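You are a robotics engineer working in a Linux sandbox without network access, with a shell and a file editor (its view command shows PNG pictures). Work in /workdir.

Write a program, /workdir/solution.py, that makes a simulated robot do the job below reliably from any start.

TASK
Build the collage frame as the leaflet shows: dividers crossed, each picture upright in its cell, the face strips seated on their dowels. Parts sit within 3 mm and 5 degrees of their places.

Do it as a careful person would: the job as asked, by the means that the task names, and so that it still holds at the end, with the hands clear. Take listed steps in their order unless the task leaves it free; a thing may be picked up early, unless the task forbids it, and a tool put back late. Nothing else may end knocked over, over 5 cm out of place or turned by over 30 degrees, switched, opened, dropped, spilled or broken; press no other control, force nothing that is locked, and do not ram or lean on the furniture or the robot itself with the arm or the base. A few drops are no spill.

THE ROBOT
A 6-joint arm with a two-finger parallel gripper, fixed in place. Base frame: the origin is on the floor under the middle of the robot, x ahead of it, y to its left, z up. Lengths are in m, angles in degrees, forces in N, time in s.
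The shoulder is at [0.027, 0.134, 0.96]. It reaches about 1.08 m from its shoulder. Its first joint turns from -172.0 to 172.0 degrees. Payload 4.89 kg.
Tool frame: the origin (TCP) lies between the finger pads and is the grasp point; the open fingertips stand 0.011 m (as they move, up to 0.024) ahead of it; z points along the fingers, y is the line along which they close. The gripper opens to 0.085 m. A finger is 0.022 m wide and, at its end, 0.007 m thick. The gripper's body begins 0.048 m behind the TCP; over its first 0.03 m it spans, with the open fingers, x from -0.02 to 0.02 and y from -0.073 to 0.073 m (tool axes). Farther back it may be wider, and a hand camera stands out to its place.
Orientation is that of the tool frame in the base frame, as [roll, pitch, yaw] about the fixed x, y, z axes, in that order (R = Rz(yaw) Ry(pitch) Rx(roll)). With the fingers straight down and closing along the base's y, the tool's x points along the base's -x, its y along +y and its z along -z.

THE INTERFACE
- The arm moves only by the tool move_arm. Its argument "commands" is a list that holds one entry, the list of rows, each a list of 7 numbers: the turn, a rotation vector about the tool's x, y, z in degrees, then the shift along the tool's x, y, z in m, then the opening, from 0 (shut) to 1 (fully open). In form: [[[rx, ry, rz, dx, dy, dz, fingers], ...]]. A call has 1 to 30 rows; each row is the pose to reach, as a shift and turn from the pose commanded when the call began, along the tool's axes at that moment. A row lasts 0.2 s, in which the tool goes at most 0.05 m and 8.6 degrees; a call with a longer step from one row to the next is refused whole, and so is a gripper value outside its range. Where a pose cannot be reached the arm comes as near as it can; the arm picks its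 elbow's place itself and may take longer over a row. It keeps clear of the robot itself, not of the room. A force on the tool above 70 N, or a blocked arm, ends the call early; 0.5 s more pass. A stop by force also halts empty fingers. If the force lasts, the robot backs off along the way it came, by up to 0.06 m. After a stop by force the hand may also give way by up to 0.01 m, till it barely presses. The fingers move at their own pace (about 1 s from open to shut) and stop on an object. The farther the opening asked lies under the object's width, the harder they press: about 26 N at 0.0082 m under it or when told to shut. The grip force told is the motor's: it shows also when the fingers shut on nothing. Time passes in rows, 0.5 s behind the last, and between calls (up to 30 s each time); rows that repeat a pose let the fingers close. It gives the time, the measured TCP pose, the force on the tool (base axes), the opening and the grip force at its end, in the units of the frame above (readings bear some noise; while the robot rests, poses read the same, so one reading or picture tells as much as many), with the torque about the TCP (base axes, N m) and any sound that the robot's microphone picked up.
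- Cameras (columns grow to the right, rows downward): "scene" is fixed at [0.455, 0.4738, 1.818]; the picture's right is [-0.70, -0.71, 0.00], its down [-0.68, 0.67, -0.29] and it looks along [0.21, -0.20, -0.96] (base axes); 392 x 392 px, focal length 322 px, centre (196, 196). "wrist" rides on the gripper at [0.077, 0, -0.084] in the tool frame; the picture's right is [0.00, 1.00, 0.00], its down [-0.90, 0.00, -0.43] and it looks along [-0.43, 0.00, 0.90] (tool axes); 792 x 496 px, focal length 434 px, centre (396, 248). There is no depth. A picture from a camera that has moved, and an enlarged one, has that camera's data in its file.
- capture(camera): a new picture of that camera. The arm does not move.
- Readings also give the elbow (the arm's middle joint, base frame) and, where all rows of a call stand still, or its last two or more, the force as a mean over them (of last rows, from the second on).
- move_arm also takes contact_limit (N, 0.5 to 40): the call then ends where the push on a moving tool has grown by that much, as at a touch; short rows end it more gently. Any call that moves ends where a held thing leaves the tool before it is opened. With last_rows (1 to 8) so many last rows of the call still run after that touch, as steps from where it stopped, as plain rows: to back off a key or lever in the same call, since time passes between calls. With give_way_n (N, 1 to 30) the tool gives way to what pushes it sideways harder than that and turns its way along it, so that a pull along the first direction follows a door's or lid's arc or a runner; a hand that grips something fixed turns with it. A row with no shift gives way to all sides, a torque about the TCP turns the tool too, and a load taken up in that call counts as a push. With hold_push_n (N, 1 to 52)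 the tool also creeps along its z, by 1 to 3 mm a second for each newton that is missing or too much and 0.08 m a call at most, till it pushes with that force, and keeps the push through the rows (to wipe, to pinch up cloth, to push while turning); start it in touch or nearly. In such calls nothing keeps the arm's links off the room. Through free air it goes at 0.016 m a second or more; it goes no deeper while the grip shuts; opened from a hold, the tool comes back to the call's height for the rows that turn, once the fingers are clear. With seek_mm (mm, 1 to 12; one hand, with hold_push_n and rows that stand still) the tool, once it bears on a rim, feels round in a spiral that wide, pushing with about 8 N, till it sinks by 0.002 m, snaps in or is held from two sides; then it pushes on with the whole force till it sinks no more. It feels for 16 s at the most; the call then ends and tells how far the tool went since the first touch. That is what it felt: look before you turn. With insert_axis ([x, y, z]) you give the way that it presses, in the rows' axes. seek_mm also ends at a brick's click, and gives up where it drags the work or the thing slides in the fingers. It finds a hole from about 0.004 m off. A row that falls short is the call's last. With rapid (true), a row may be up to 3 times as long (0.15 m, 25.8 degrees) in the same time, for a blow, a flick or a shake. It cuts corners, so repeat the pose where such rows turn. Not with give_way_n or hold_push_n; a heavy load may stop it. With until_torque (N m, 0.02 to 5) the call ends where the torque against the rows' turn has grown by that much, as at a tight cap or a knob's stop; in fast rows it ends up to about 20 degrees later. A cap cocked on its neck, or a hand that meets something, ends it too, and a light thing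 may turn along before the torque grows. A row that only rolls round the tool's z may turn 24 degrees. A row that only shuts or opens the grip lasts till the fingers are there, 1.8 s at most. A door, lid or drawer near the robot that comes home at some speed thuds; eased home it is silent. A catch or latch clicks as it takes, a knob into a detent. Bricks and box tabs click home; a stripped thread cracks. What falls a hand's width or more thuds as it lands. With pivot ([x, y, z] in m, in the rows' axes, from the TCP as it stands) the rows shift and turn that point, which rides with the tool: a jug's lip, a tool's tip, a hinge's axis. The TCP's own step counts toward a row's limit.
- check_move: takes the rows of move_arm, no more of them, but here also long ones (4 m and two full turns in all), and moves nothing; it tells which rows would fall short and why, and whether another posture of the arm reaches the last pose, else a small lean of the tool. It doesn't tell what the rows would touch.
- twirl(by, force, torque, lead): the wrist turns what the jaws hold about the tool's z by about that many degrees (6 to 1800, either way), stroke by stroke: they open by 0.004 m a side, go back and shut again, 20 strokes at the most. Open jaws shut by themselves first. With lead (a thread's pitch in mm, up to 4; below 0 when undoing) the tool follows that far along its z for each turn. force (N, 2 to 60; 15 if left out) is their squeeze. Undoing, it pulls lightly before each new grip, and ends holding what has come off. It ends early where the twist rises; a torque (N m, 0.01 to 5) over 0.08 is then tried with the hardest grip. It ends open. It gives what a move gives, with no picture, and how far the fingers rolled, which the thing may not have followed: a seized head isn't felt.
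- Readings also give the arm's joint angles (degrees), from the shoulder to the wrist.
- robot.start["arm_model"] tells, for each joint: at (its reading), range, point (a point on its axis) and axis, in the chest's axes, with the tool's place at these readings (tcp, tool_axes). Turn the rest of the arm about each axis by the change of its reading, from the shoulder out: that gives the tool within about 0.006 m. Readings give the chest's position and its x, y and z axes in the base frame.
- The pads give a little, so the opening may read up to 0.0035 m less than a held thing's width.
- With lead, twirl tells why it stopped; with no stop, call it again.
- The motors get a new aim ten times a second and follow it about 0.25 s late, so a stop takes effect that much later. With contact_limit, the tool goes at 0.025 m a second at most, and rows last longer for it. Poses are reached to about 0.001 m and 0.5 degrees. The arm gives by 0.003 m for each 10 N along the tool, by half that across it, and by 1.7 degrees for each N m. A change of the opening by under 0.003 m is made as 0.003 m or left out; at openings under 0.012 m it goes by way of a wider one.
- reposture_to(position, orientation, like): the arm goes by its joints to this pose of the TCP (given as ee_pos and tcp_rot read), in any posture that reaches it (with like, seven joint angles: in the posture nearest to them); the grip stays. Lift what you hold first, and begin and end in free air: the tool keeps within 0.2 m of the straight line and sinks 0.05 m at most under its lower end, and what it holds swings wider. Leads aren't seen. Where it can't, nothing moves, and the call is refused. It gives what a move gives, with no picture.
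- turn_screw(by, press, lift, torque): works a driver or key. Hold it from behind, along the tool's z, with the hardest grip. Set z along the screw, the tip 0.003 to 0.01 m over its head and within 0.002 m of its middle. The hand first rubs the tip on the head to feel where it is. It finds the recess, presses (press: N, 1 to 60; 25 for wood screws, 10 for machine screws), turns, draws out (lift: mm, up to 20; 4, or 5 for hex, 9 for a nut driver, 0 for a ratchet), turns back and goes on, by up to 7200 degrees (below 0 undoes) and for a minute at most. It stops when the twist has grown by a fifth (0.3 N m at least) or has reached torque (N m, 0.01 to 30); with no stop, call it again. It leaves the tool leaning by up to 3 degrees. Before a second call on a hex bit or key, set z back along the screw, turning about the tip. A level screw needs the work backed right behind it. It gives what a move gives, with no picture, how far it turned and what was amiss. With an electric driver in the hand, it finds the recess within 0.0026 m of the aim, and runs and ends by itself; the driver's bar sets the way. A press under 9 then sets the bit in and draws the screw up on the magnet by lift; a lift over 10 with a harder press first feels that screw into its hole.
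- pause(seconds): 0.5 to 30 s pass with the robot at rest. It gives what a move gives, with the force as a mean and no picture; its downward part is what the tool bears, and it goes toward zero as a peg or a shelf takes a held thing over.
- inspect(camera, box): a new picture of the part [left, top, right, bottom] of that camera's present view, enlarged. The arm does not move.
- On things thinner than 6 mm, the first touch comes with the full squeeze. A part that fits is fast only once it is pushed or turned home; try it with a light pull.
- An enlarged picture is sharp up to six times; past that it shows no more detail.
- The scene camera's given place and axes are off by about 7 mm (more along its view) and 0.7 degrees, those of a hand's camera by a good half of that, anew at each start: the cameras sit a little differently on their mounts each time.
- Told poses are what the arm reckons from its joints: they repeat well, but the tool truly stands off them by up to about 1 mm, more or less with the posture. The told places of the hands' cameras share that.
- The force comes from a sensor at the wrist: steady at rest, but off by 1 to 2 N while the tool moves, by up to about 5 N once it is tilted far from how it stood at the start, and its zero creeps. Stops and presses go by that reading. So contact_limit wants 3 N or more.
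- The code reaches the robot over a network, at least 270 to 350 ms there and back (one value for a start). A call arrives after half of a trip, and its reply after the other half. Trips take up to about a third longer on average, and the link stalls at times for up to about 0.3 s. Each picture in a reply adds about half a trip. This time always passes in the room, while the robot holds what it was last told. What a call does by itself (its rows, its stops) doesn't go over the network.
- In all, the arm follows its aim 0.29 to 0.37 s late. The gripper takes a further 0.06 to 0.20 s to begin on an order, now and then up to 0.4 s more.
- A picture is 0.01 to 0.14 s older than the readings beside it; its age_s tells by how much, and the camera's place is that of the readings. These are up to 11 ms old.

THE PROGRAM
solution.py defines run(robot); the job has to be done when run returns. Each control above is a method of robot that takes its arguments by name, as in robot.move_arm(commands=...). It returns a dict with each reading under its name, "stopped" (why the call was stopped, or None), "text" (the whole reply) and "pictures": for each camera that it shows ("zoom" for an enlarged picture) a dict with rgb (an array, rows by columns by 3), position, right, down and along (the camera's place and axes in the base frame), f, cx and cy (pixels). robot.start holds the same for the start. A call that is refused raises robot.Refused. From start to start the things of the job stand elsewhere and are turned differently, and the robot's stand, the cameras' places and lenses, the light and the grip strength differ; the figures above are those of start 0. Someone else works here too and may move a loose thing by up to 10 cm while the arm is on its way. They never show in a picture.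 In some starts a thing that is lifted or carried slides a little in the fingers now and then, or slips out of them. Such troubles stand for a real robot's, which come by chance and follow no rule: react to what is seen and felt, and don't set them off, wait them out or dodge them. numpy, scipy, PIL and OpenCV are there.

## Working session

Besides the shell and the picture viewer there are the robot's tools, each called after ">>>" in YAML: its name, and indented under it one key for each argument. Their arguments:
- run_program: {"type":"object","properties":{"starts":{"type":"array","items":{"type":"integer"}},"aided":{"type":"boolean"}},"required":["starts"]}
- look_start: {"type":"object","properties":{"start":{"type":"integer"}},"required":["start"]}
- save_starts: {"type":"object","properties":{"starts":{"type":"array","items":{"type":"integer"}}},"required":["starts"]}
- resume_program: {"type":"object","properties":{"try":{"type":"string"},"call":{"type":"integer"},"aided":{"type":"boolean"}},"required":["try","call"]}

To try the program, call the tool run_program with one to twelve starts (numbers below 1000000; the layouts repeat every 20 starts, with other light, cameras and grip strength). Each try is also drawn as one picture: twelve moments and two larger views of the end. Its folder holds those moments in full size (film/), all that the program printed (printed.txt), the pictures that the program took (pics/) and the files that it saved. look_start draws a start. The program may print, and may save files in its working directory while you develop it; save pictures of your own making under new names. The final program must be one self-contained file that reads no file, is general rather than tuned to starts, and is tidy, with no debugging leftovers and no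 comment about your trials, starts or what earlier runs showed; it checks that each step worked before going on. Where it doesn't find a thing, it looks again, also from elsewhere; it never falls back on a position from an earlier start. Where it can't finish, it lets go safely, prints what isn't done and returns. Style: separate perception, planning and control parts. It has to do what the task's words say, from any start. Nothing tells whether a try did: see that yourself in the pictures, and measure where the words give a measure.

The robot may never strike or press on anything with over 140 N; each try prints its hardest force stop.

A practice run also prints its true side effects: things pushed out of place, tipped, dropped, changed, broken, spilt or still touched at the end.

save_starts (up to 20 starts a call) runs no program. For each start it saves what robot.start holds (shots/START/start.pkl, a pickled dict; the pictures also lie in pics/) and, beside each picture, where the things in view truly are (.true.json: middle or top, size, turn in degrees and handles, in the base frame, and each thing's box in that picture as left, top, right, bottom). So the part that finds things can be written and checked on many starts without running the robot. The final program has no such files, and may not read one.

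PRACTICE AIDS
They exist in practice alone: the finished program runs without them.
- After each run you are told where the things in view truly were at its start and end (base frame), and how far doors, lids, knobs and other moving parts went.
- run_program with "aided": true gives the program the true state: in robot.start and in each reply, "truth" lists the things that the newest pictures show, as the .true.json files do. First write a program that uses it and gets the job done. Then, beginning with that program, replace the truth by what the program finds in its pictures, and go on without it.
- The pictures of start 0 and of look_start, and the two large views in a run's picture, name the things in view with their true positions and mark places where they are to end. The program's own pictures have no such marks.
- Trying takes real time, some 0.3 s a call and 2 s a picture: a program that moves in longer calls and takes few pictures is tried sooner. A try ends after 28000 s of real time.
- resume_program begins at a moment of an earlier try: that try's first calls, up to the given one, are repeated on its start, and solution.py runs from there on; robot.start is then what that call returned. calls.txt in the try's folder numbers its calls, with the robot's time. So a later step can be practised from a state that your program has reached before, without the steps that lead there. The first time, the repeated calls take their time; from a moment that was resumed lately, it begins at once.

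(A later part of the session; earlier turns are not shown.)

```bash
cd /workdir/dev; cat p3b_fit.py p3c_find.py p3d_track.py
```

```text
# ======================================================================================
# Perception: fitting a shape's edges to pictures
# ======================================================================================

def leeway(x, y, z, roll, pitch, yaw):
    """How far a pose may be off, along and about its own axes (mm and degrees)."""
    return np.r_[np.array([x, y, z]) * MM, np.radians([roll, pitch, yaw])]


@dataclass
class Trace:
    """The points of a shape's edges that one view should show."""

    local: np.ndarray
    ends: np.ndarray    # -1 or +1 on the shape's two ends, else 0
    pixels: np.ndarray
    normals: np.ndarray


def trace(view, shape, p, style, others=()):
    """Style 'dark' takes the silhouette, 'colour' every edge in sight and 'light' the top's outline."""
    eye = apply(inverse(p), view.eye)
    toward = unit(eye - shape.points)
    first, second = np.sum(shape.first * toward, 1), np.sum(shape.second * toward, 1)
    border = first * second < 0
    chosen = {"dark": border, "colour": border | (np.minimum(first, second) > 0.25), "light": first > 0}[style]
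    chosen = np.flatnonzero(chosen & view.shows(apply(p, shape.points)))
    local = shape.points[chosen]
    across = unit(np.cross(shape.tangents[chosen], toward[chosen]))
    outward = shape.second[chosen] + (0 if style == "light" else shape.first[chosen])
    across *= np.where(np.sum(across * outward, 1) < 0, -1, 1)[:, None]
    if style == "dark":
        keep = ~hidden(eye, local + 0.8 * MM * across, shape.solids, until=np.inf)
    else:
        keep = ~hidden(eye, local, shape.solids, margin=-0.1 * MM)
    keep &= ~hidden(view.eye, apply(p, local), others, margin=0.4 * MM, until=0.985)
    normals = unit((across[keep] @ p[:3, :3].T @ view.camera[:3, :3])[:, :2])
    ends = np.sign(local[:, 0]) * (np.abs(shape.tangents[chosen, 0]) < 0.9) * (np.abs(local[:, 0]) > 0.68 * shape.corners[:, 0].max())
    return Trace(local[keep], ends[keep], view.project(apply(p, local[keep])), normals)


def edge_strength(view, style, line, reach):
    """How strong an edge of this style is at each pixel step from -reach to reach along the normals."""
    steps = np.arange(-reach - 4, reach + 5)[:, None, None]
    normals = line.normals[:, None, None]
    places = line.pixels[:, None, None] + steps * normals + np.array([[-1.3], [0.0], [1.3]]) * (normals @ [[0, 1], [-1, 0]])
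    if style != "light":
        colour = sample(view.colour, places).mean(2)
        change = 2 * np.linalg.norm(colour[:, 2:] - colour[:, :-2], axis=-1) / (colour[:, 1:-1].max(-1) + 70)
    if style != "colour":
        values = sample(view.brightness, places).mean(2)
        rise = (values[:, 2:] - values[:, :-2]) / (ndimage.maximum_filter1d(values, 9)[:, 1:-1] + 30)
    if style == "dark":
        inside = sample(view.darkness, places - 2 * normals).mean(2)[:, 1:-1]
        green = sample(view.greenness, places).mean(2)
        change = np.maximum.reduce([4 * rise * (0.3 + 0.7 * inside), np.where(line.ends, 0.9, 0.3)[:, None] * change,
                                    14 * (green[:, 2:] - green[:, :-2])])
    elif style == "light":
        change = np.maximum(-6 * rise, 0)
    # The edges of things are sharp, those of shadows are soft.
    return change[:, 3:-3] - (0.5 if style == "dark" else 0.25) * (change[:, :-6] + change[:, 6:])


def find_edges(view, style, line, reach):
    """For each traced point, the offset (pixels) of the best edge nearby and how much to trust it."""
    strength = edge_strength(view, style, line, reach + 1)
    before, middle, after = strength[:, :-2], strength[:, 1:-1], strength[:, 2:]
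    steps = np.arange(-reach, reach + 1)
    peaks = np.minimum(middle, 1.0) * ((middle >= before) & (middle > after)) * np.exp(-0.6 * (steps / reach) ** 2)
    pick = np.arange(len(peaks)), peaks.argmax(1)
    curve = np.minimum(before[pick] - 2 * middle[pick] + after[pick], -1e-6)
    offsets = steps[pick[1]] + np.clip(0.5 * (before[pick] - after[pick]) / curve, -0.5, 0.5)
    return offsets, ramp(middle[pick], 0.08, 0.35) * (peaks[pick] > 0)


@dataclass
class Fit:
    pose: np.ndarray
    hits: np.ndarray    # for each point of its edges in sight: whether the picture has an edge there
    ends: np.ndarray
    shaded: np.ndarray  # whether the point lies against something dark, where no edge need show

    @property
    def matched(self):
        return self.hits.sum()

    @property
    def quality(self):
        """The share of the edges that were found; each end counts as much as if it were long."""
        ends = [(self.hits[self.ends == end].sum() + 1.5) / (np.sum(self.ends == end) + 2) for end in both(1)]
        expected = len(self.hits) - 0.6 * np.sum((1 - self.hits) * self.shaded)
        return self.matched / max(expected, 20) * (0.5 + 0.25 * min(ends) + 0.125 * sum(ends))


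def slopes(view, line, p, about):
    """How far (pixels) each traced point moves along its normal for a small twist in the axes 'about'."""
    to_camera, arms = inverse(view.camera) @ p @ about, apply(inverse(about), line.local)
    seen = apply(to_camera, arms)
    slope = np.column_stack([line.normals, -np.sum(line.normals * seen[:, :2], 1) / seen[:, 2]])
    slope = (slope * view.focal / seen[:, 2:]) @ to_camera[:3, :3]
    return np.hstack([slope, np.cross(arms, slope)])


def twists(x=(0,), y=(0,), z=(0,), roll=(0,), pitch=(0,), yaw=(0,)):
    """All combinations of these shifts (mm) and turns (degrees)."""
    return np.array(list(itertools.product(x, y, z, roll, pitch, yaw))) * leeway(1, 1, 1, 1, 1, 1)


def spread(reach, step):
    return step * np.arange(-int(reach / step), int(reach / step) + 1)


def search_shape(views, shape, style, guess, grids, others=(), about=np.eye(4)):
    """Tries all twists of each grid in turn, and returns the pose that lies best on the views' edges."""
    tables = []
    for view in views:
        line = trace(view, shape, guess, style, others)
        if len(line.local):
            rows = slopes(view, line, guess, about)
            reach = int(min(np.abs(rows @ np.vstack(grids).T).max() + 4, 110))
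            strength = np.clip(edge_strength(view, style, line, reach), 0, 0.7) * (1 + 2 * np.abs(line.ends))[:, None]
            blur = max(int(0.8 * MM * view.scale(guess[:3, 3])), 1)
            tables.append((rows, reach, ndimage.uniform_filter1d(ndimage.maximum_filter1d(strength, 2 * blur + 1), 3)))
    best = np.zeros(6)
    for grid in grids if tables else ():
        tries = best + grid
        scores = sum(np.take_along_axis(table, np.clip(rows @ tries.T + reach + 0.5, 0, 2 * reach).astype(int), 1).sum(0)
                     for rows, reach, table in tables)
        best = tries[np.argmax(scores - 20 * np.linalg.norm(tries * [1, 1, 1, 0.05, 0.05, 0.05], axis=1))]
    return guess @ about @ from_twist(best) @ inverse(about)


def fit_shape(views, shape, style, guess, slack, reaches=(2.5, 1.2, 0.6), others=(), about=np.eye(4)):
    """Moves a shape from the guess till its edges lie on those of the views.

    The reaches are in mm; the slack counts in the axes 'about', which are given in the shape's."""
    p = guess
    for reach in reaches:
        rows, columns = [np.zeros((0, 6))], [np.zeros((5, 0))]
        for view in views:
            line = trace(view, shape, p, style, others)
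            if len(line.local):
                radius = int(np.clip(np.ceil(reach * MM * view.scale(p[:3, 3])), 2, 40))
                shaded = sample(view.darkness, line.pixels + 3 * line.normals) * (style == "dark")
                rows.append(slopes(view, line, p, about))
                columns.append([*find_edges(view, style, line, radius), np.full(len(shaded), radius), line.ends, shaded])
        rows, (offsets, trust, radii, ends, shaded) = np.vstack(rows), np.hstack(columns)
        step, drift = np.zeros(6), to_twist(inverse(guess @ about) @ p @ about)
        for tightness in (0.8, 0.5, 0.3, 0.2, 0.2):
            weights = 0.25 * trust / (1 + ((offsets - rows @ step) / np.maximum(tightness * radii, 0.5)) ** 2) ** 2
            step = np.linalg.solve((rows.T * weights) @ rows + np.diag(slack ** -2),
                                   (rows.T * weights) @ offsets - drift / slack ** 2)
        p = p @ about @ from_twist(step) @ inverse(about)
    return Fit(p, trust * ramp(np.abs(offsets - rows @ step), 2.2, 1.0), ends, shaded)
# ======================================================================================
# Perception: finding the loose parts
# ======================================================================================

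CELL = 2 * MM
GOOD_FIT, SURE_FIT = 0.58, 0.85


def top_view(views, layer, bench, level, without=None):
    """A layer of the views, averaged on a level plane of the bench; known parts are left out."""
    x, y = np.meshgrid(np.arange(*BENCH_X, CELL), np.arange(*BENCH_Y, CELL))
    points = apply(bench.case, np.stack([x, y, np.full_like(x, level)], -1))
    known = [solid for part in bench.parts(without) for solid in part.solids]
    total, weight = np.zeros(x.shape, np.float32), np.zeros(x.shape, np.float32)
    for view in views:
        pixels = view.project(points)
        seen = sample(view.clear * (1 - view.silhouette(known, grow=2)), pixels)
        total += seen * sample(cv2.blur(getattr(view, layer), (2, 2)), pixels)
        weight += seen
    return total / np.maximum(weight, 1.0)


def bench_pose(bench, pixel, level, heading):
    x, y = np.array([BENCH_X[0], BENCH_Y[0]]) + np.asarray(pixel) * CELL
    return bench.case @ shift(x, y, level) @ turn(Z, heading)


def bar_seeds(image, length, width, flank, count):
    """The best places of a dark bar in a top view, each as (strength, pixel, heading)."""
    side = int(np.hypot(*image.shape))
    long, wide, far = int(length / CELL), max(int(width / CELL), 2), int(flank / CELL)
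    found = []
    for heading in np.arange(0, 180, 2.0):
        matrix = cv2.getRotationMatrix2D((image.shape[1] / 2, image.shape[0] / 2), heading, 1.0)
        matrix[:, 2] += (side - np.array(image.shape[::-1])) / 2
        turned = cv2.warpAffine(image, matrix, (side, side))
        inside, beyond = cv2.blur(turned, (long | 1, wide | 1)), cv2.blur(turned, (7, wide | 1))
        score = (inside - 0.4 * (np.roll(inside, far, 0) + np.roll(inside, -far, 0))
                 - 0.1 * (np.roll(beyond, long // 2 + 7, 1) + np.roll(beyond, -long // 2 - 7, 1)))
        for _ in range(count):
            _, strength, _, (column, row) = cv2.minMaxLoc(score)
            if strength < 0.25:
                break
            found.append((strength, cv2.invertAffineTransform(matrix) @ (column, row, 1), heading))
            score[max(row - far, 0):row + far, max(column - long // 2, 0):column + long // 2] = 0
    seeds = []
    for seed in sorted(found, key=lambda s: -s[0]):
        offsets = [((seed[1] - pixel) @ [1, 1j] * np.exp(-1j * np.radians(heading)), seed[2] - heading)
                   for _, pixel, heading in seeds]
        if not any(abs(o.real) < long / 2 and abs(o.imag) < far and abs(np.sin(np.radians(a))) < 0.4 for o, a in offsets):
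            seeds.append(seed)
    return seeds[:count]


def marks_support(views, kind, p, others):
    """Evidence for a bar's way up: light through its notches, or its gilt bead and its dowels in sight."""
    if kind.family == "divider":
        points = np.array([(x + dx * MM, 0, kind.notch_side * z * MM)
                           for x in kind.marks for dx in both(0.8) for z in (2.5, 3.5, 4.5, 5.5)])
    else:
        reach = kind.size[0] / 2 - 0.03
        points = [(x, (BEAD[0] + 0.4) * MM, (BEAD[1] + 0.5) * MM) for x in np.linspace(-reach, reach, 40)]
        points = np.array(points + [(x, DOWEL_Y * MM, z * MM) for x in kind.marks for z in np.linspace(-17, -12, 8)])
    support = 0.0
    for view in views:
        eye, world = apply(inverse(p), view.eye), apply(p, points)
        seen = view.shows(world) & ~hidden(view.eye, world, others, until=0.98)
        if kind.family == "divider":
            seen &= ~hidden(eye, points, kind.shape.solids, margin=0.6 * MM, until=np.inf)
            support += 1.5 * np.sum(1 - 2 * sample(view.darkness, view.project(world))[seen])
        else:
            seen &= ~hidden(eye, points, kind.shape.solids[:2], margin=0.2 * MM)
            support += np.sum(2.5 * sample(cv2.dilate(view.gold, np.ones((3, 3))), view.project(world))[seen] - 1)
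    return support


def facing(views, kind, p, most):
    """Those views that show the most of a part at p, the nearer ones first."""
    points = apply(p, kind.shape.outline[::5])
    shares = [view.shows(points).mean() / np.sqrt(np.linalg.norm(view.eye - p[:3, 3])) for view in views]
    return [views[k] for k in np.argsort(shares)[::-1][:most] if shares[k] > 0.25]


def settled(part, supports):
    """1 if the part touches what it lies on, less if it floats or is sunk in."""
    rest = supports.clearance(apply(part.pose, part.kind.shape.outline))
    return ramp(abs(rest), 6 * MM, 2 * MM)


ACROSS = twists(y=spread(12, 1.5), z=spread(12, 2), yaw=spread(3, 0.75))
ALONG = twists(x=spread(24, 1.5))
CLOSER = twists(y=spread(2, 1), z=spread(2, 1), roll=spread(12, 6), pitch=spread(4, 1), yaw=spread(0.5, 0.5))
STANCES = {"divider": [turn(X, roll) for roll in (0, 78, 102)],
           "strip": [turn(Z, way) @ turn(X, roll) for way in (0, 180) for roll in (0, 35, -25, -47, 90, 180, -147)]}


def judge_bar(views, kind, guess, others, reaches=(2.5, 1.2, 0.6)):
    """Fits a divider or strip. Returns (merit, pose)."""
    fit = fit_shape(views, kind.shape, "dark", guess, leeway(5, 4, 4, 8, 3, 3), reaches, others)
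    ways = [fit.pose, fit.pose @ turn(X, 180)] if kind.family == "divider" else [fit.pose]
    marks = [np.clip(marks_support(views, kind, p, others) / max(len(fit.hits), 100), -0.3, 0.3) + 0.01 * p[2, 2]
             for p in ways]
    return fit.quality * min(fit.matched / 60, 1.0) + 0.6 * max(marks), ways[np.argmax(marks)]


def fit_bar(views, kind, seed, others, supports):
    """The best pose of a divider or strip near the seed, however it lies. Returns (merit, pose)."""
    views, rough, found = facing(views, kind, seed, 6), [], []
    for stance in STANCES[kind.family]:
        p = search_shape(views[:4], kind.shape, "dark", seed @ stance, (ACROSS, ALONG, CLOSER), others, inverse(stance))
        rough.append(judge_bar(views[:4], kind, p, others, (2.5,)))
    for merit, p in sorted(rough, key=lambda r: -r[0])[:3]:
        if merit > 0.25:
            p = search_shape(views, kind.shape, "dark", p, (ALONG, CLOSER), others)
            merit, p = judge_bar(views, kind, p, others)
        found.append((merit * (0.5 + 0.5 * settled(Part(kind, p), supports)), p))
    return max(found, key=lambda r: r[0])


def overlap(a, b):
    """Whether two parts are taken to fill the same space."""
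    line = np.outer(np.linspace(-0.45, 0.45, 19), a.kind.size * X)
    local = np.abs(apply(inverse(b.pose) @ a.pose, line))
    return np.mean(np.all(local < b.kind.size / 2 + [0, 2.5 * MM, 2.5 * MM], 1)) > 0.3


def find_bars(views, bench):
    """Adds those of the missing dividers and strips that the views show to the bench's loose parts."""
    searches = {"strip": ((-3, -14), 0.016, 0.028, 0.025), "divider": ((-13, -25, 2), 0.004, 0.016, 0.0)}
    for family, (levels, width, flank, mitre) in searches.items():
        for _ in range(2):
            wanted = [place.kind for place in bench.missing() if place.kind.family == family]
            others, supports, fits = bench.solids(), bench.supports(), []
            for level in levels if wanted else ():
                image = top_view(views, "darkness", bench, level * MM)
                for kind in dict.fromkeys(wanted):
                    for _, pixel, heading in bar_seeds(image, kind.size[0] - mitre, width, flank, len(wanted) + 2):
                        seed = bench_pose(bench, pixel, level * MM, heading)
                        if not any(k is kind and m > SURE_FIT and overlap(Part(kind, seed), Part(kind, p)) for m, p, k in fits):
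                            fits.append((*fit_bar(views, kind, seed, others, supports), kind))
            taken = bench.parts()
            for merit, p, kind in sorted(fits, key=lambda f: -f[0]):
                part = Part(kind, p, merit=merit)
                if merit > GOOD_FIT and not any(overlap(part, other) for other in taken):
                    taken.append(part)
                    if kind in wanted:
                        wanted.remove(kind)
                        bench.loose.append(part)


def skyline_contrast(views, p, skyline):
    """How much paler the face of a block at p is above this skyline than below it, in the best view."""
    x = np.linspace(-24, 24, 25)
    y = np.interp(x, *np.transpose(skyline))
    gap_y = 3.2 * np.hypot(1, np.gradient(y, x))
    points = apply(p, np.array([np.column_stack([x, y + s * gap_y, np.full_like(x, 9)]) for s in both(1)]) * MM)
    best = 0.0
    for view in views:
        seen = view.shows(points).all(0)
        if seen.sum() > 14 and unit(view.eye - p[:3, 3]) @ p[:3, 2] > 0.3:
            below, above = sample(view.colour, view.project(points)).min(-1)[:, seen]
            best = max(best, np.mean(np.clip((above - below) / (above + 20), -0.2, 0.35)))
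    return best


def block_hue(views, p):
    """The hue (degrees) and brightness of a block's most colourful patches, or None if it has none."""
    grid = np.array(list(itertools.product(np.linspace(-0.9, 0.9, 11), repeat=3)))
    points = apply(p, grid / np.abs(grid).max(1, keepdims=True).clip(0.1) * 0.92 * BLOCK.size / 2)
    colours = np.vstack([sample(view.colour, view.project(points))[view.shows(points)] for view in views])
    hue, saturation, value = cv2.cvtColor(colours[None].astype(np.float32) / 255, cv2.COLOR_RGB2HSV)[0].T
    strong = (saturation > 0.22) & (value > 0.08)
    if strong.sum() < 0.25 * len(hue) or strong.sum() < 50:
        return None
    strong &= saturation >= np.median(saturation[strong])
    middle = np.angle(np.mean(np.exp(1j * np.radians(hue[strong]))), deg=True)
    return middle + np.median((hue[strong] - middle + 180) % 360 - 180), np.percentile(value[strong], 60)


def read_block(views, p):
    """Tells which picture a block at p is and turns the pose to fit it. Returns (part, doubt) or None."""
    colour = block_hue(views, p)
    if colour is None:
        return None
    turns = [p @ flip for flip in (np.eye(4), turn(Z, 180), turn(X, 180), turn(Y, 180))]
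    readings = []
    for picture in PICTURES:
        doubt = abs((colour[0] - picture.hue + 180) % 360 - 180) / 12
        if picture.name in ("orange", "brown"):
            doubt += ramp(colour[1], 0.35, 0.6) if picture.name == "brown" else ramp(colour[1], 0.6, 0.35)
        if doubt < 3:
            contrasts = [skyline_contrast(views, q, picture.skyline) for q in turns]
            facing = [max(unit(view.eye - q[:3, 3]) @ q[:3, 2] for view in views) for q in turns]
            way = np.argmax(contrasts) if max(contrasts) > 0.07 else np.argmin(facing)
            readings.append((Part(BLOCK, turns[way], picture), doubt - 5 * max(contrasts)))
    return min(readings, key=lambda r: r[1], default=None)


def block_seeds(image, count):
    """The best places of a block in a top view of vivid colours, each as (pixel, heading)."""
    image = closed(image, 0.016 / CELL)
    grid = np.arange(-22, 23) * CELL
    headings, scores = np.arange(0, 180, 10), []
    for heading in headings:
        local = (grid + 1j * grid[:, None]) * np.exp(-1j * np.radians(heading))
        beyond = np.maximum(np.abs(local.real) - BLOCK.size[0] / 2, np.abs(local.imag) - BLOCK.size[1] / 2)
        inside, ring = beyond < 0, (beyond > 3 * MM) & (beyond < 9 * MM)
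        scores.append(cv2.filter2D(image, -1, inside / inside.sum() - 0.6 * ring / ring.sum()))
    best, way = np.max(scores, 0), np.argmax(scores, 0)
    for _ in range(count):
        _, strength, _, pixel = cv2.minMaxLoc(best)
        if strength > 0.12:
            yield pixel, headings[way[pixel[::-1]]]
            cv2.circle(best, pixel, int(0.035 / CELL), 0.0, -1)


def fit_block(views, seed, others, supports):
    """The best pose of a block near the seed, lying flat or else standing on a side. Returns (merit, pose)."""
    views = facing(views, BLOCK, seed, 6)
    slack, found = leeway(8, 8, 4, 9, 9, 12), []
    flat = [turn(Z, heading) for heading in (0, -15, 15, 90)]
    aside = [shift(x * MM, y * MM) @ turn(Z, heading) for x, y in ((9, 0), (-9, 0), (0, 9), (0, -9)) for heading in (0, 90)]
    upended = [turn(Z, heading) @ stance for heading in range(0, 180, 30)
               for stance in (shift(z=0.013) @ turn(X, 90), shift(z=0.019) @ turn(Y, 90))]
    for stances in (flat, aside + [turn(Z, 45), turn(Z, -45)], upended):
        rough = [fit_shape(views[:4], BLOCK.shape, "colour", seed @ stance, slack, (9, 6, 3, 2), others) for stance in stances]
        for fit in sorted(rough, key=lambda f: f.quality)[-2:]:
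            fit = fit_shape(views, BLOCK.shape, "colour", fit.pose, slack, (5, 2.5, 1.2, 0.6), others)
            rest = settled(Part(BLOCK, fit.pose), supports)
            found.append((fit.quality * min(fit.matched / 60, 1.0) * (0.5 + 0.5 * rest), fit.pose))
        if not 0.2 < max(merit for merit, _ in found) < GOOD_FIT + 0.15:
            break
    return max(found, key=lambda f: f[0])


def find_blocks(views, bench):
    """Adds those of the missing picture blocks that the views show to the bench's loose parts."""
    wanted = [place.picture for place in bench.missing() if place.picture]
    if not wanted:
        return
    others, supports, readings = bench.solids(), bench.supports(), []
    for pixel, heading in block_seeds(top_view(views, "vivid", bench, MAT + 14 * MM), len(wanted) + 8):
        seed = bench_pose(bench, pixel, MAT + 8 * MM, heading)
        rises = (0, 10, 21) if supports.clearance(apply(seed, BLOCK.shape.outline)) < -4 * MM else (0,)
        merit, p = max((fit_block(views, raised(seed, rise * MM), others, supports) for rise in rises), key=lambda f: f[0])
        reading = read_block(views, p) if merit > GOOD_FIT - 0.08 else None
        if reading:
            readings.append((reading[1] - 4 * merit, replace(reading[0], merit=merit)))
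    for doubt, part in sorted(readings, key=lambda r: r[0]):
        if doubt < -1.5 and part.picture in wanted and not any(overlap(part, other) for other in bench.parts()):
            wanted.remove(part.picture)
            bench.loose.append(part)


# ======================================================================================
# Perception: checking on known things
# ======================================================================================

NEARBY = (twists(x=spread(6, 1), y=spread(6, 1), yaw=spread(3, 1)), twists(x=spread(2, 1), z=spread(4, 1), pitch=spread(3, 1)))


def style_of(kind):
    return "colour" if kind is BLOCK else "dark"


def find_again(views, part, bench):
    """The part as close views show it at about its known place, however it lies now; None if it is not there."""
    others, supports = bench.solids(part), bench.supports(part)
    seed = shift(*part.pose[:3, 3]) @ turn(Z, heading_of(part.pose[:3, 0]))
    if part.kind is BLOCK:
        fit = fit_shape(views, BLOCK.shape, "colour", search_shape(views, BLOCK.shape, "colour", part.pose, NEARBY, others),
                        leeway(3, 3, 3, 5, 5, 5), others=others)
        merit, p = (fit.quality, fit.pose) if fit.quality > GOOD_FIT + 0.1 else fit_block(views, seed, others, supports)
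        reading = read_block(views, p) if merit > GOOD_FIT - 0.08 else None
        return reading and replace(reading[0], merit=merit)
    merit, p = judge_bar(views, part.kind, search_shape(views, part.kind.shape, "dark", part.pose, NEARBY, others), others)
    if merit < SURE_FIT:
        merit, p = max((merit, p), fit_bar(views, part.kind, seed, others, supports), key=lambda r: r[0])
    return replace(part, pose=p, merit=merit) if merit > GOOD_FIT else None


def track_part(view, part, others):
    """Fits a part that is expected to lie where it was, to one more view."""
    return fit_shape([view], part.kind.shape, style_of(part.kind), part.pose, leeway(1, 1, 0.4, 0.5, 0.5, 0.7), others=others)


def track_held(view, held):
    """Fits the part in the fingers, where it may have slid and swivelled between the pads."""
    shape, style, about = held.kind.shape, style_of(held.kind), inverse(held.pose)
    guess, reaches = view.tool @ held.pose, (2, 1, 0.5, 0.3)
    if held.kind.family == "divider":   # seen edge-on, it shows neither its depth nor its swivel
        p = search_shape([view], shape, style, guess, [twists(x=spread(14, 0.5), y=spread(1, 0.5))], about=about)
        return fit_shape([view], shape, style, p, leeway(3, 0.5, 0.02, 0.1, 0.02, 0.5), reaches[1:], about=about)
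    slack = leeway(3, 0.5, 1.5, 0.5, 2, 0.5)
    best = fit_shape([view], shape, style, guess, slack, reaches, about=about)
    if best.quality < SURE_FIT:
        grid = twists(x=spread(12, 1), z=spread(8, 2), pitch=spread(8, 2))
        for pitch in (0, -14, 14, -28, 28):
            p = search_shape([view], shape, style, guess @ about @ turn(Y, pitch) @ held.pose, [grid], about=about)
            fit = fit_shape([view], shape, style, p, slack, reaches, about=about)
            best = fit if fit.quality > best.quality + 0.06 else best
    return best


def track_seated(views, part, others):
    """Fits a part that has been let go in its place, where it may have stuck on the way down."""
    shape, style, slack = part.kind.shape, style_of(part.kind), leeway(1, 1, 2, 2, 2, 1)
    grid = twists(z=np.arange(0, 10.1, 1), pitch=spread(6, 0.75), roll=spread(12, 3) if part.kind is BLOCK else (0,))
    home, raised_up = (fit_shape(views, shape, style, p, slack, (1.5, 1.0, 0.6), others)
                       for p in (part.pose, search_shape(views, shape, style, part.pose, [grid], others)))
    return raised_up if raised_up.quality > home.quality + 0.05 else home


def track_case(views, case, others):
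    """Fits the case, which lies loose between its corner stops."""
    return fit_shape(views, CASE, "light", case, leeway(1.5, 1.5, 1, 0.15, 0.15, 0.7), (2.5, 1.2, 0.6, 0.4), others)
```

```bash
cd /workdir/dev; cat p4_kin.py p4b_route.py p4c_grasp.py p5_arm.py
```

```text
# ======================================================================================
# Planning: reach, clearance, viewpoints and routes
# ======================================================================================

class Kinematics:
    """Closed-form kinematics of the arm, with its lengths taken from the robot's own model."""

    def __init__(self, start):
        model = start["arm_model"]
        real = [0, 1, 3, 4, 5, 6]
        points = np.array(model["point"])[real] + start["chest position"]
        axes = np.array(model["axis"])[real]
        tcp = np.array(model["tcp"]) + start["chest position"]
        side = unit(axes[1])
        in_plane = points - np.outer((points - points[0]) @ side, side)
        self.base = points[0]
        self.offset = (points[5] - points[0]) @ side
        self.upper = np.linalg.norm(in_plane[2] - in_plane[1])
        self.fore = np.linalg.norm(in_plane[3] - in_plane[2])
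        self.link = (points[5] - points[4]) @ -axes[4]
        self.hand = (tcp - points[4]) @ axes[5]
        self.limits = np.array(model["range"])[real] + [4.0, -4.0]
        self.limits[2, 0] = 14.0

    def joints(self, tool):
        """Joint angles (degrees) of the elbow-up posture, or None out of reach."""
        x, z = tool[:3, 0], tool[:3, 2]
        wrist = tool[:3, 3] - self.hand * z - self.base
        radius = np.hypot(wrist[0], wrist[1])
        if radius < self.offset + 0.12:
            return None
        pan = np.arctan2(wrist[1], wrist[0]) - np.arcsin(self.offset / radius)
        out, side = np.array([np.cos(pan), np.sin(pan), 0.0]), np.array([-np.sin(pan), np.cos(pan), 0.0])
        if abs(z @ side) > 0.93:
            return None
        link = unit(np.cross(z, side))
        reach, height = (wrist - self.link * link) @ out, (wrist - self.link * link)[2]
        cosine = (reach ** 2 + height ** 2 - self.upper ** 2 - self.fore ** 2) / (2 * self.upper * self.fore)
        if abs(cosine) > 1.0:
            return None
        elbow = np.arccos(cosine)
        lift = np.arctan2(reach, height) - np.arctan2(self.fore * np.sin(elbow), self.upper + self.fore * cosine)
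        bend = lift + elbow + np.arctan2(link[2], link @ out)
        roll = np.arctan2(-x @ np.cross(z, link), -x @ link)
        angles = np.degrees([pan, lift, elbow, bend, np.arccos(z @ side), roll])
        inside = np.all(angles >= self.limits[:, 0]) and np.all(angles <= self.limits[:, 1])
        return angles if inside else None

    def forward(self, angles):
        """The tool's pose, and the middles of the arm's bulky joints near the hand."""
        pan, lift, elbow, bend, swing, roll = np.radians(angles)
        out, side = np.array([np.cos(pan), np.sin(pan), 0.0]), np.array([-np.sin(pan), np.cos(pan), 0.0])
        forearm_end = (self.base + self.upper * (np.sin(lift) * out + np.cos(lift) * Z)
                       + self.fore * (np.sin(lift + elbow) * out + np.cos(lift + elbow) * Z))
        rise = bend - lift - elbow
        link = np.cos(rise) * out + np.sin(rise) * Z
        z = np.cos(swing) * side + np.sin(swing) * np.cross(side, link)
        x = -np.cos(roll) * link - np.sin(roll) * np.cross(z, link)
        corner = forearm_end + self.offset * side
        wrist = corner + self.link * link
        tool = pose(np.column_stack([x, np.cross(z, x), z]), wrist + self.hand * z)
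        return tool, np.array([forearm_end, corner, wrist, wrist + 0.07 * z])


@lru_cache(maxsize=None)
def hand_outline(millimetres):
    """Points along the hand's edges at this opening, in the tool's axes."""
    return np.vstack([Shape(finger_solids(millimetres * MM)).outline, Shape(PALM, spacing=12 * MM).outline])


def hand_points(width, held=None):
    points = hand_outline(int(round(width / MM)))
    return points if held is None else np.vstack([points, apply(held.pose, held.kind.shape.outline)])


WRIST_BALL = 0.06 * unit(np.array([d for d in itertools.product((-1, 0, 1), repeat=3) if any(d)]))
SIGHT_TILT = 15.5       # degrees between the fingers and the middle of the camera's unobstructed field
TRAVEL_HEIGHT = 0.028   # of the lowest point of hand and load, above the case's rim
APPROACH = 0.04         # the last, guarded stretch of the way to a part
RELEASE = 0.008         # how much wider than a part the fingers open to let go of it


class Planner:
    """Finds poses and routes that the arm can reach without touching anything."""

    def __init__(self, start, optics, bench):
        self.kinematics, self.optics, self.bench = Kinematics(start), optics, bench

    def room(self, tool, points, obstacles, enough=0.01):
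        """The clearance of these points of the tool, and of the wrist; -1 out of reach."""
        angles = self.kinematics.joints(tool)
        if angles is None:
            return -1.0
        wrist = (self.kinematics.forward(angles)[1][:, None] + WRIST_BALL).reshape(-1, 3)
        return min(obstacles.clearance(apply(tool, points), enough), obstacles.clearance(wrist, enough))

    def viewpoint(self, point, distance, heading, tilt):
        """A free pose that looks at the point, as nearly as may be from the side asked for."""
        obstacles, hand = self.bench.obstacles(), hand_points(FULL_OPENING)
        changes = itertools.product(range(-180, 180, 15), range(-12, 49, 6), (0, 0.04, 0.08))
        for swing, lean, back in sorted(changes, key=lambda c: abs(c[0]) / 4 + abs(c[1]) + 300 * c[2]):
            tool = hand_turn(heading + swing, tilt + lean - SIGHT_TILT)
            sight = self.optics.mount[:3, 3] + (distance + back) * turn(Y, -SIGHT_TILT)[:3, 2]
            tool[:3, 3] = point - tool[:3, :3] @ sight
            if self.room(tool, hand, obstacles, 0.03) >= 0.03 and self.kinematics.joints(shift(0.01) @ tool) is not None:
                return tool
        return None

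    def aloft(self, tool, points):
        """The pose straight above, at which it is safe to travel."""
        return raised(tool, max(self.bench.case[2, 3] + TRAVEL_HEIGHT - apply(tool, points)[:, 2].min(), 0.0))

    def sweep(self, a, b):
        """Poses along a straight line, turning the way that the joints allow; None if out of reach."""
        first, last = self.kinematics.joints(a), self.kinematics.joints(b)
        if first is None or last is None:
            return None
        for count in range(int(gap(a, b)[0] / 0.035) + 1, 200):
            path = [pose(self.kinematics.forward(first + (last - first) * share)[0][:3, :3], blend(a, b, share)[:3, 3])
                    for share in np.linspace(0, 1, count + 1)]
            if max(gap(p, q)[1] for p, q in zip(path, path[1:])) < 7.5:
                return path[1:]
        return None

    def route(self, start, goal, points):
        """Poses that lead up, across and down to the goal; None if there is no way."""
        obstacles, up, over = self.bench.obstacles(), self.aloft(start, points), self.aloft(goal, points)
        middle = self.sweep(up, over)
        if middle is None:
            return None
        middle = middle[(len(middle) - 1) // 2]
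        for back, rise in ((0, 0), (0, 0.03), (0.08, 0), (0.08, 0.04), (0.16, 0.03), (0.16, 0.1), (0.05, 0.2)):
            via = self.aloft(shift(-back, 0, rise) @ middle, points)
            legs = [self.sweep(up, via), self.sweep(via, over)] if back or rise else [self.sweep(up, over)]
            if all(legs) and all(self.room(tool, points, obstacles, 0.004) >= 0.004 for leg in legs for tool in leg):
                return straight(start, up, 0.015) + sum(legs, []) + straight(over, goal, 0.02)
        return None


def straight(a, b, step):
    """Poses from a (left out) to b, this far apart."""
    distance, angle = gap(a, b)
    count = int(np.ceil(max(distance / step, angle / 6) - 1e-3))
    return [blend(a, b, (k + 1) / count) for k in range(count)]


# ======================================================================================
# Planning: grasps
# ======================================================================================

@dataclass(frozen=True)
class Handling:
    """How one family of parts is held and put in (mm)."""

    depths: tuple       # of the fingertips below the part's top, the best first
    plays: tuple        # between each pad and the part on the way down
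    end_in_view: float  # where its end should be along the tool's x, for the hand camera to see it
    hover: float        # above its seat, while it is lined up
    aside: float        # outward of its seat, while it is measured
    let_go: float       # the most that it may be above its seat when the fingers open
    via: tuple = ()     # (y, z) from its seat on the way down, to pass its neighbours' mitres


HANDLING = {"divider": Handling((10, 8, 6), (6, 3.5, 2), 70, 17, 12, 2),
            "block": Handling((7, 5.5), (8, 5, 3), 70, 21, 0, 10),
            "strip": Handling((12.5, 11), (7, 4, 2.5), 86, 21, 33, 4, ((-3, 21), (-3, 12), (0, 12)))}
PLAIN_GRASP = 6.0       # a grasp that costs more is only used to put the part down for a better one
TOPPLE_TILT = 28        # degrees above level, at which a divider standing on a pad falls over
PITCHES = (0, 8, -8, 16, -16, 25, -25, 35, 45, 60)
SIDE_DEPTHS = {"divider": (3.0, 2.4), "block": (12, 8), "strip": (20, 17)}

# How a part may be let go on its way to upright, the best first. It falls onto the nearest face from there.
STOPOVERS = {"divider": [turn(X, roll) for roll in (0, 90, -90, 135, -135)],
             "block": [np.eye(4)] + [turn(axis, way * tilt) for tilt in (15, 30, 90, 100) for axis in (X, Y) for way in both(1)],
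             "strip": [turn(X, roll) for roll in (0, 12, -12, 24, -24, 32, 40, 90, 104, 110, 115, 180)]}


@dataclass
class Grasp:
    hold: np.ndarray    # the tool in the part's axes
    width: float
    opening: float
    cost: float


def grip_box(kind, inward):
    """Middle and size of what the pads close on, and the depths to go to. An upturned strip offers its narrow underside."""
    if kind.family == "strip" and inward[2] > 0:
        return DOWEL_Y * MM * Y, kind.size - 6 * MM * Y, (6, 4.5)
    return np.zeros(3), kind.size, HANDLING[kind.family].depths if inward[2] else SIDE_DEPTHS[kind.family]


def make_hold(kind, inward, closing, depth, offset, pitch):
    """The tool's pose in the part's axes, with the fingertips this deep under the face that they pass."""
    along, (middle, size, _) = np.cross(closing, inward), grip_box(kind, inward)
    tips = pose(np.column_stack([along, closing, inward]), middle + offset * along + (depth - abs(inward @ size) / 2) * inward)
    return tips @ turn(Y, pitch) @ shift(z=-fingertip(abs(closing @ size)))


def lowest_axis(p):
    """That of a part's axes which points down the most."""
    return min((X, -X, Y, -Y, Z, -Z), key=lambda axis: p[2, :3] @ axis)


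def grasps(kind, inward, centred=False):
    """The ways to take a part with the fingers pointing about along one of its axes, the best first."""
    handling, found = HANDLING[kind.family], []
    _, size, depths = grip_box(kind, inward)
    for closing in (X, -X, Y, -Y, Z, -Z):
        width, length = abs(closing @ size), abs(np.cross(closing, inward) @ size)
        if closing @ inward or width > 0.06:
            continue
        best = max(length / 2 - handling.end_in_view * MM, 0.0) * (inward[2] < 0)
        offsets = [x for x in best + spread(0.12, 0.008) if abs(x) < max(length / 2 - 0.012, MM)]
        for (deep, depth), (tight, play), offset, pitch in itertools.product(
                enumerate(depths), enumerate(handling.plays), (0, -0.004, 0.004) if centred else offsets, (0,) if centred else PITCHES):
            cost = deep + 1.2 * tight + abs(pitch) / 5 + max(offset - best, 4 * (best - offset)) / 0.016
            found.append((cost, closing, depth * MM, offset, pitch, width, width + 2 * play * MM))
    for cost, closing, depth, offset, pitch, width, opening in sorted(found, key=lambda g: g[0]):
        yield Grasp(make_hold(kind, inward, closing, depth, offset, pitch), width, opening, cost)


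def seats_of(place):
    return [place.seat, place.seat @ turn(Z, 180)] if place.kind.family == "divider" else [place.seat]


class GraspPlanner(Planner):
    """Chooses how to take a part, and how to bring it to its place."""

    def can_hold(self, p, grasp, obstacles, margin=1.5 * MM):
        """Whether the hand has room at a part at p, and on the last stretch of the way there."""
        tool, hand = p @ grasp.hold, hand_points(grasp.opening)
        return (self.room(tool, hand, obstacles) >= margin and self.room(tool, hand_points(grasp.width), obstacles) > 0
                and self.room(tool @ shift(z=-APPROACH), hand, obstacles) >= margin
                and self.kinematics.joints(shift(0.004, 0, 0.06) @ tool) is not None)

    def difficulty(self, part):
        """The cost of the best plain grasp that the part offers where it lies."""
        obstacles, plain = self.bench.obstacles(part), itertools.takewhile(lambda g: g.cost < PLAIN_GRASP, grasps(part.kind, -Z))
        if lean_of(part.pose[:3, 2]) > 55:
            return lean_of(part.pose[:3, 2])
        return next((grasp.cost for grasp in plain if self.can_hold(part.pose, grasp, obstacles)), PLAIN_GRASP)

    def release_height(self, kind, seat, hold, width, obstacles):
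        """The least height above its seat at which the hand has room with this part; None if it is too high."""
        tool = self.bench.case @ seat @ hold
        hand = np.vstack([hand_points(width), hand_points(width + RELEASE)])
        if self.kinematics.joints(shift(0.004, 0, 0.06) @ tool) is None:
            return None
        heights = np.arange(0, HANDLING[kind.family].let_go + 0.1, 0.5) * MM
        if self.room(raised(tool, heights[-1]), hand, obstacles) < 0.6 * MM:
            return None
        return next(h for h in heights if self.room(raised(tool, h), hand, obstacles) >= 0.6 * MM)

    def direct_grasp(self, part, place, obstacles):
        """(grasp, seat) to bring the part straight to its place, or None."""
        best, least = None, PLAIN_GRASP
        if lean_of(part.pose[:3, 2]) > 55:
            return None
        for grasp in itertools.takewhile(lambda g: g.cost < least, grasps(part.kind, -Z)):
            if not self.can_hold(part.pose, grasp, obstacles):
                continue
            tight = 3 - min(self.room(part.pose @ grasp.hold, hand_points(grasp.opening), obstacles) / MM, 3)
            for seat in seats_of(place):
                height = self.release_height(part.kind, seat, grasp.hold, grasp.width, obstacles)
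                if height is not None:
                    rolls = [self.kinematics.joints(p @ grasp.hold)[5] for p in (part.pose, self.bench.case @ seat)]
                    cost = grasp.cost + tight + 0.1 * height / MM + np.abs(rolls).sum() / 400
                    if cost < least:
                        best, least = (grasp, seat), cost
        return best

    def free_spots(self, part, stance, obstacles):
        """Poses in this stance, for a strip on the rails and else on the mat, with room around; the nearest first."""
        kind, on_rails = part.kind, part.kind.family == "strip"
        body = np.vstack([solid.corners for solid in kind.shape.solids[:2 if on_rails else None]])
        stance = raised(stance, (RAIL_TOP if on_rails else MAT) - apply(stance, body)[:, 2].min())
        if on_rails:
            spots = [shift(0, y * MM) @ turn(Z, way) @ stance for y in range(200, 385, 12) for way in (0, 180)]
        else:
            spots = [shift(x * MM, y * MM) @ turn(Z, way) @ stance for way in range(0, 360, 45)
                     for x in range(-165, 76, 24) for y in range(-390, 391, 30)]
            spots = [p for p in spots if np.all(np.abs(apply(p, body)[:, :2] + (0.035, 0)) < (0.155, 0.42))]
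        spots = [self.bench.case @ spot for spot in spots]
        spots.sort(key=lambda p: np.linalg.norm(p[:3, 3] - part.pose[:3, 3]) + np.abs(p[:3, 0] - part.pose[:3, 0]).sum() / 20)
        room = 0.004 if on_rails else 0.012
        return [p for p in spots if obstacles.clearance(apply(p, kind.shape.outline) + room * Z, room) > 0.95 * room]

    def parking(self, part, place, grasp, spots, obstacles):
        """One of the spots at which the part can be let go with this grasp, and taken well again; or None."""
        grasp = replace(grasp, opening=grasp.width + RELEASE)
        for drop in (0.0, 2 * MM, 4 * MM) if spots and lean_of(spots[0][:3, 2]) > 1 else (0.0,):
            for p in itertools.islice((p for p in spots[:150] if self.can_hold(raised(p, drop), grasp, obstacles, 0.6 * MM)), 30):
                if lean_of(p[:3, 2]) > 1 or self.direct_grasp(replace(part, pose=p), place, obstacles):
                    return raised(p, drop)
        return None

    def detour(self, part, place, obstacles):
        """(grasp, spot) to put the part down in a better stance or where there is more room; or None."""
        kind = part.kind
        options = list(grasps(kind, lowest_axis(part.pose)))
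        possible = lru_cache(None)(lambda k: self.can_hold(part.pose, options[k], obstacles, 0.6 * MM))
        for stance in (s for s in STOPOVERS[kind.family] if lean_of(s[:3, 2]) < lean_of(part.pose[:3, 2]) + 20):
            lowest = apply(stance, kind.shape.corners)[:, 2].min() - (0.016 if kind.family == "strip" else 0.003)
            clear = (k for k, g in enumerate(options) if lean_of(-(stance @ g.hold)[:3, 2]) < 74
                     and apply(stance @ g.hold, hand_points(g.width))[:, 2].min() > lowest and possible(k))
            chosen = [options[k] for k in itertools.islice(clear, 0, 24, 3)]
            spots = self.free_spots(part, stance, obstacles) if chosen else []
            for grasp in chosen:
                spot = self.parking(part, place, grasp, spots, obstacles)
                if spot is not None:
                    return grasp, spot
        return None

    def edge_grasp(self, part, obstacles):
        """A grasp across the middle of a divider that lies flat, or None."""
        if part.kind.family != "divider" or not lowest_axis(part.pose)[1]:
            return None
        options = [g for g in grasps(part.kind, lowest_axis(part.pose), centred=True) if self.can_hold(part.pose, g, obstacles, 0.3 * MM)]
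        return min(options, key=lambda g: g.cost + abs(self.kinematics.joints(part.pose @ g.hold)[5]) / 400, default=None)

    def upswing(self, held):
        """Poses that swing the fingers up till a divider, held by its edges, would topple towards the palm.

        Its lower edge is then on the lower pad and ends up towards the fingertips."""
        obstacles, points, way = self.bench.obstacles(), hand_points(0.024, held), np.sign(held.pose[1, 2])
        for height, y, pointing in itertools.product(np.arange(0.17, 0.36, 0.02), (0.28, -0.25, 0.0), (135, 120, 150, -135, 105)):
            point = apply(self.bench.case, (-0.08, y, MAT + height))
            start = shift(*point) @ hand_turn(heading_of(point - self.kinematics.base) + pointing - 90 * way)
            path = [start @ turn(X, -way * (90 + TOPPLE_TILT) * share) for share in np.linspace(0, 1, 24)]
            if all(self.room(tool, points, obstacles, 0.02) >= 0.02 for tool in path[::-1]):
                return path
        return None

    def slide_out(self, part, obstacles):
        """(tool, move) to press the shut fingers on a hemmed-in part and draw it to where it can be gripped; or None."""
        inward, heading = lowest_axis(part.pose), heading_of(part.pose[:3, 0])
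        top, options = apply(part.pose, -inward * part.kind.size / 2), list(grasps(part.kind, inward, centred=True))
        outline = apply(raised(part.pose, 2 * MM), part.kind.shape.outline)
        for distance, way in itertools.product((0.012, 0.018, 0.03), (90, -90, 0, 180, 45, -45, 135, -135)):
            move = distance * turn(Z, heading + way)[:3, 0]
            stations = np.outer((0.3, 0.6, 1.0), move)
            if (apply(inverse(self.bench.case), outline + move)[:, 0].min() < TABLE_FRONT + 0.005
                    or any(obstacles.clearance(outline + station) < 0 for station in stations)
                    or not any(self.can_hold(shift(*move) @ part.pose, grasp, obstacles, 0.6 * MM) for grasp in options)):
                continue
            for lead, twist in itertools.product((0.0, 0.003), (0, 180, 90, 270)):
                tool = shift(*top + lead * unit(move)) @ hand_turn(heading + twist) @ shift(z=-fingertip(0))
                if all(self.room(shift(*station) @ tool, hand_points(0), obstacles) > 1.5 * MM for station in (0 * move, *stations)):
                    return tool, move
        return None


# ======================================================================================
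# Control: the arm
# ======================================================================================

class Mishap(Exception):
    """A step did not go as planned; it is worth looking again and trying anew."""


class Arm:
    """Moves the tool to poses in the base frame."""

    def __init__(self, robot):
        self.robot, self.opening = robot, FULL_OPENING
        self.note(robot.start)
        self.aim = self.tool    # the commanded pose, from which the rows count
        self.grip = None        # the width of what it holds

    def note(self, reply):
        self.tool, self.width, self.force = told_tool(reply), reply["gripper_width"], np.array(reply["force"])

    def spans(self, width):
        """Whether the fingers stand as they would on a thing of this width."""
        return max(width - 5 * MM, 1.2 * MM) < self.width < width + 2.5 * MM

    def follow(self, path, **options):
        """Runs through the poses. Returns why it was stopped, or None."""
        for first in range(0, len(path), 30):
            stretch = path[first:first + 30]
            steps = [to_twist(inverse(self.aim) @ tool) for tool in stretch]
            rows = [np.r_[np.degrees(t[3:]), t[:3], self.opening / FULL_OPENING].tolist() for t in steps]
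            try:
                reply = self.robot.move_arm(commands=[rows], **options)
            except self.robot.Refused as refusal:
                raise Mishap(f"a move was refused ({refusal})") from refusal
            self.note(reply)
            distance, angle = gap(stretch[-1], self.tool)
            astray = reply["stopped"] or distance > 1.5 * MM or angle > 0.8
            self.aim = blend(stretch[-1], self.tool, 1.0 if astray else 0.25)
            if self.grip and not self.spans(self.grip):
                self.grip = None
                raise Mishap("the part slipped out of the fingers")
            if reply["stopped"]:
                return reply["stopped"]
        return None

    def move(self, goal, step=0.015):
        return self.follow(straight(self.aim, goal, step) + [goal])

    def feel(self, goal, limit=5.0, step=0.004, via=()):
        """Goes straight to the goal unless it touches something. Returns whether it was stopped."""
        corners = [self.aim, *via, goal]
        path = [tool for a, b in zip(corners, corners[1:]) for tool in straight(a, b, step) + [b]]
        return self.follow(path, contact_limit=limit) is not None

    def settle(self, goal):
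        for _ in range(3):
            distance, angle = gap(self.tool, goal)
            if distance > 0.8 * MM or angle > 0.5:
                self.move(goal)

    def line_up(self, goal, misfit):
        """Comes down to the goal till misfit(tool) is about 1 or less. Returns whether it touched something.

        The arm moves in whole millimetres and half degrees. A small wobble on the way changes what is left over."""
        above = raised(goal, 0.009)
        for attempt in range(20):
            roll, pitch = turn(X, (-2.5, 2.5)[attempt % 2]), turn(Y, (1.7, -1.7)[attempt % 2])
            wobble = [above, above @ roll, above @ roll @ pitch, above @ pitch] if attempt else []
            if self.follow(straight(self.aim, above, 0.005) + wobble + [above] + straight(above, goal, 0.003) + [goal], contact_limit=5.0):
                return True
            if misfit(self.tool) < 1 + attempt / 15:
                break
        return False

    def set_opening(self, width):
        self.opening, self.grip = float(np.clip(width, 0.0, FULL_OPENING)), None
        self.follow([self.aim] * (3 + int(abs(self.width - self.opening) / 0.015)))

    def close_on(self, width):
        """Shuts the fingers. Returns whether they hold a thing of this width."""
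        self.set_opening(0.0)
        self.grip = width if self.spans(width) else None
        return self.grip is not None

    def picture(self):
        return self.robot.capture(camera="wrist")["pictures"]["wrist"]
```

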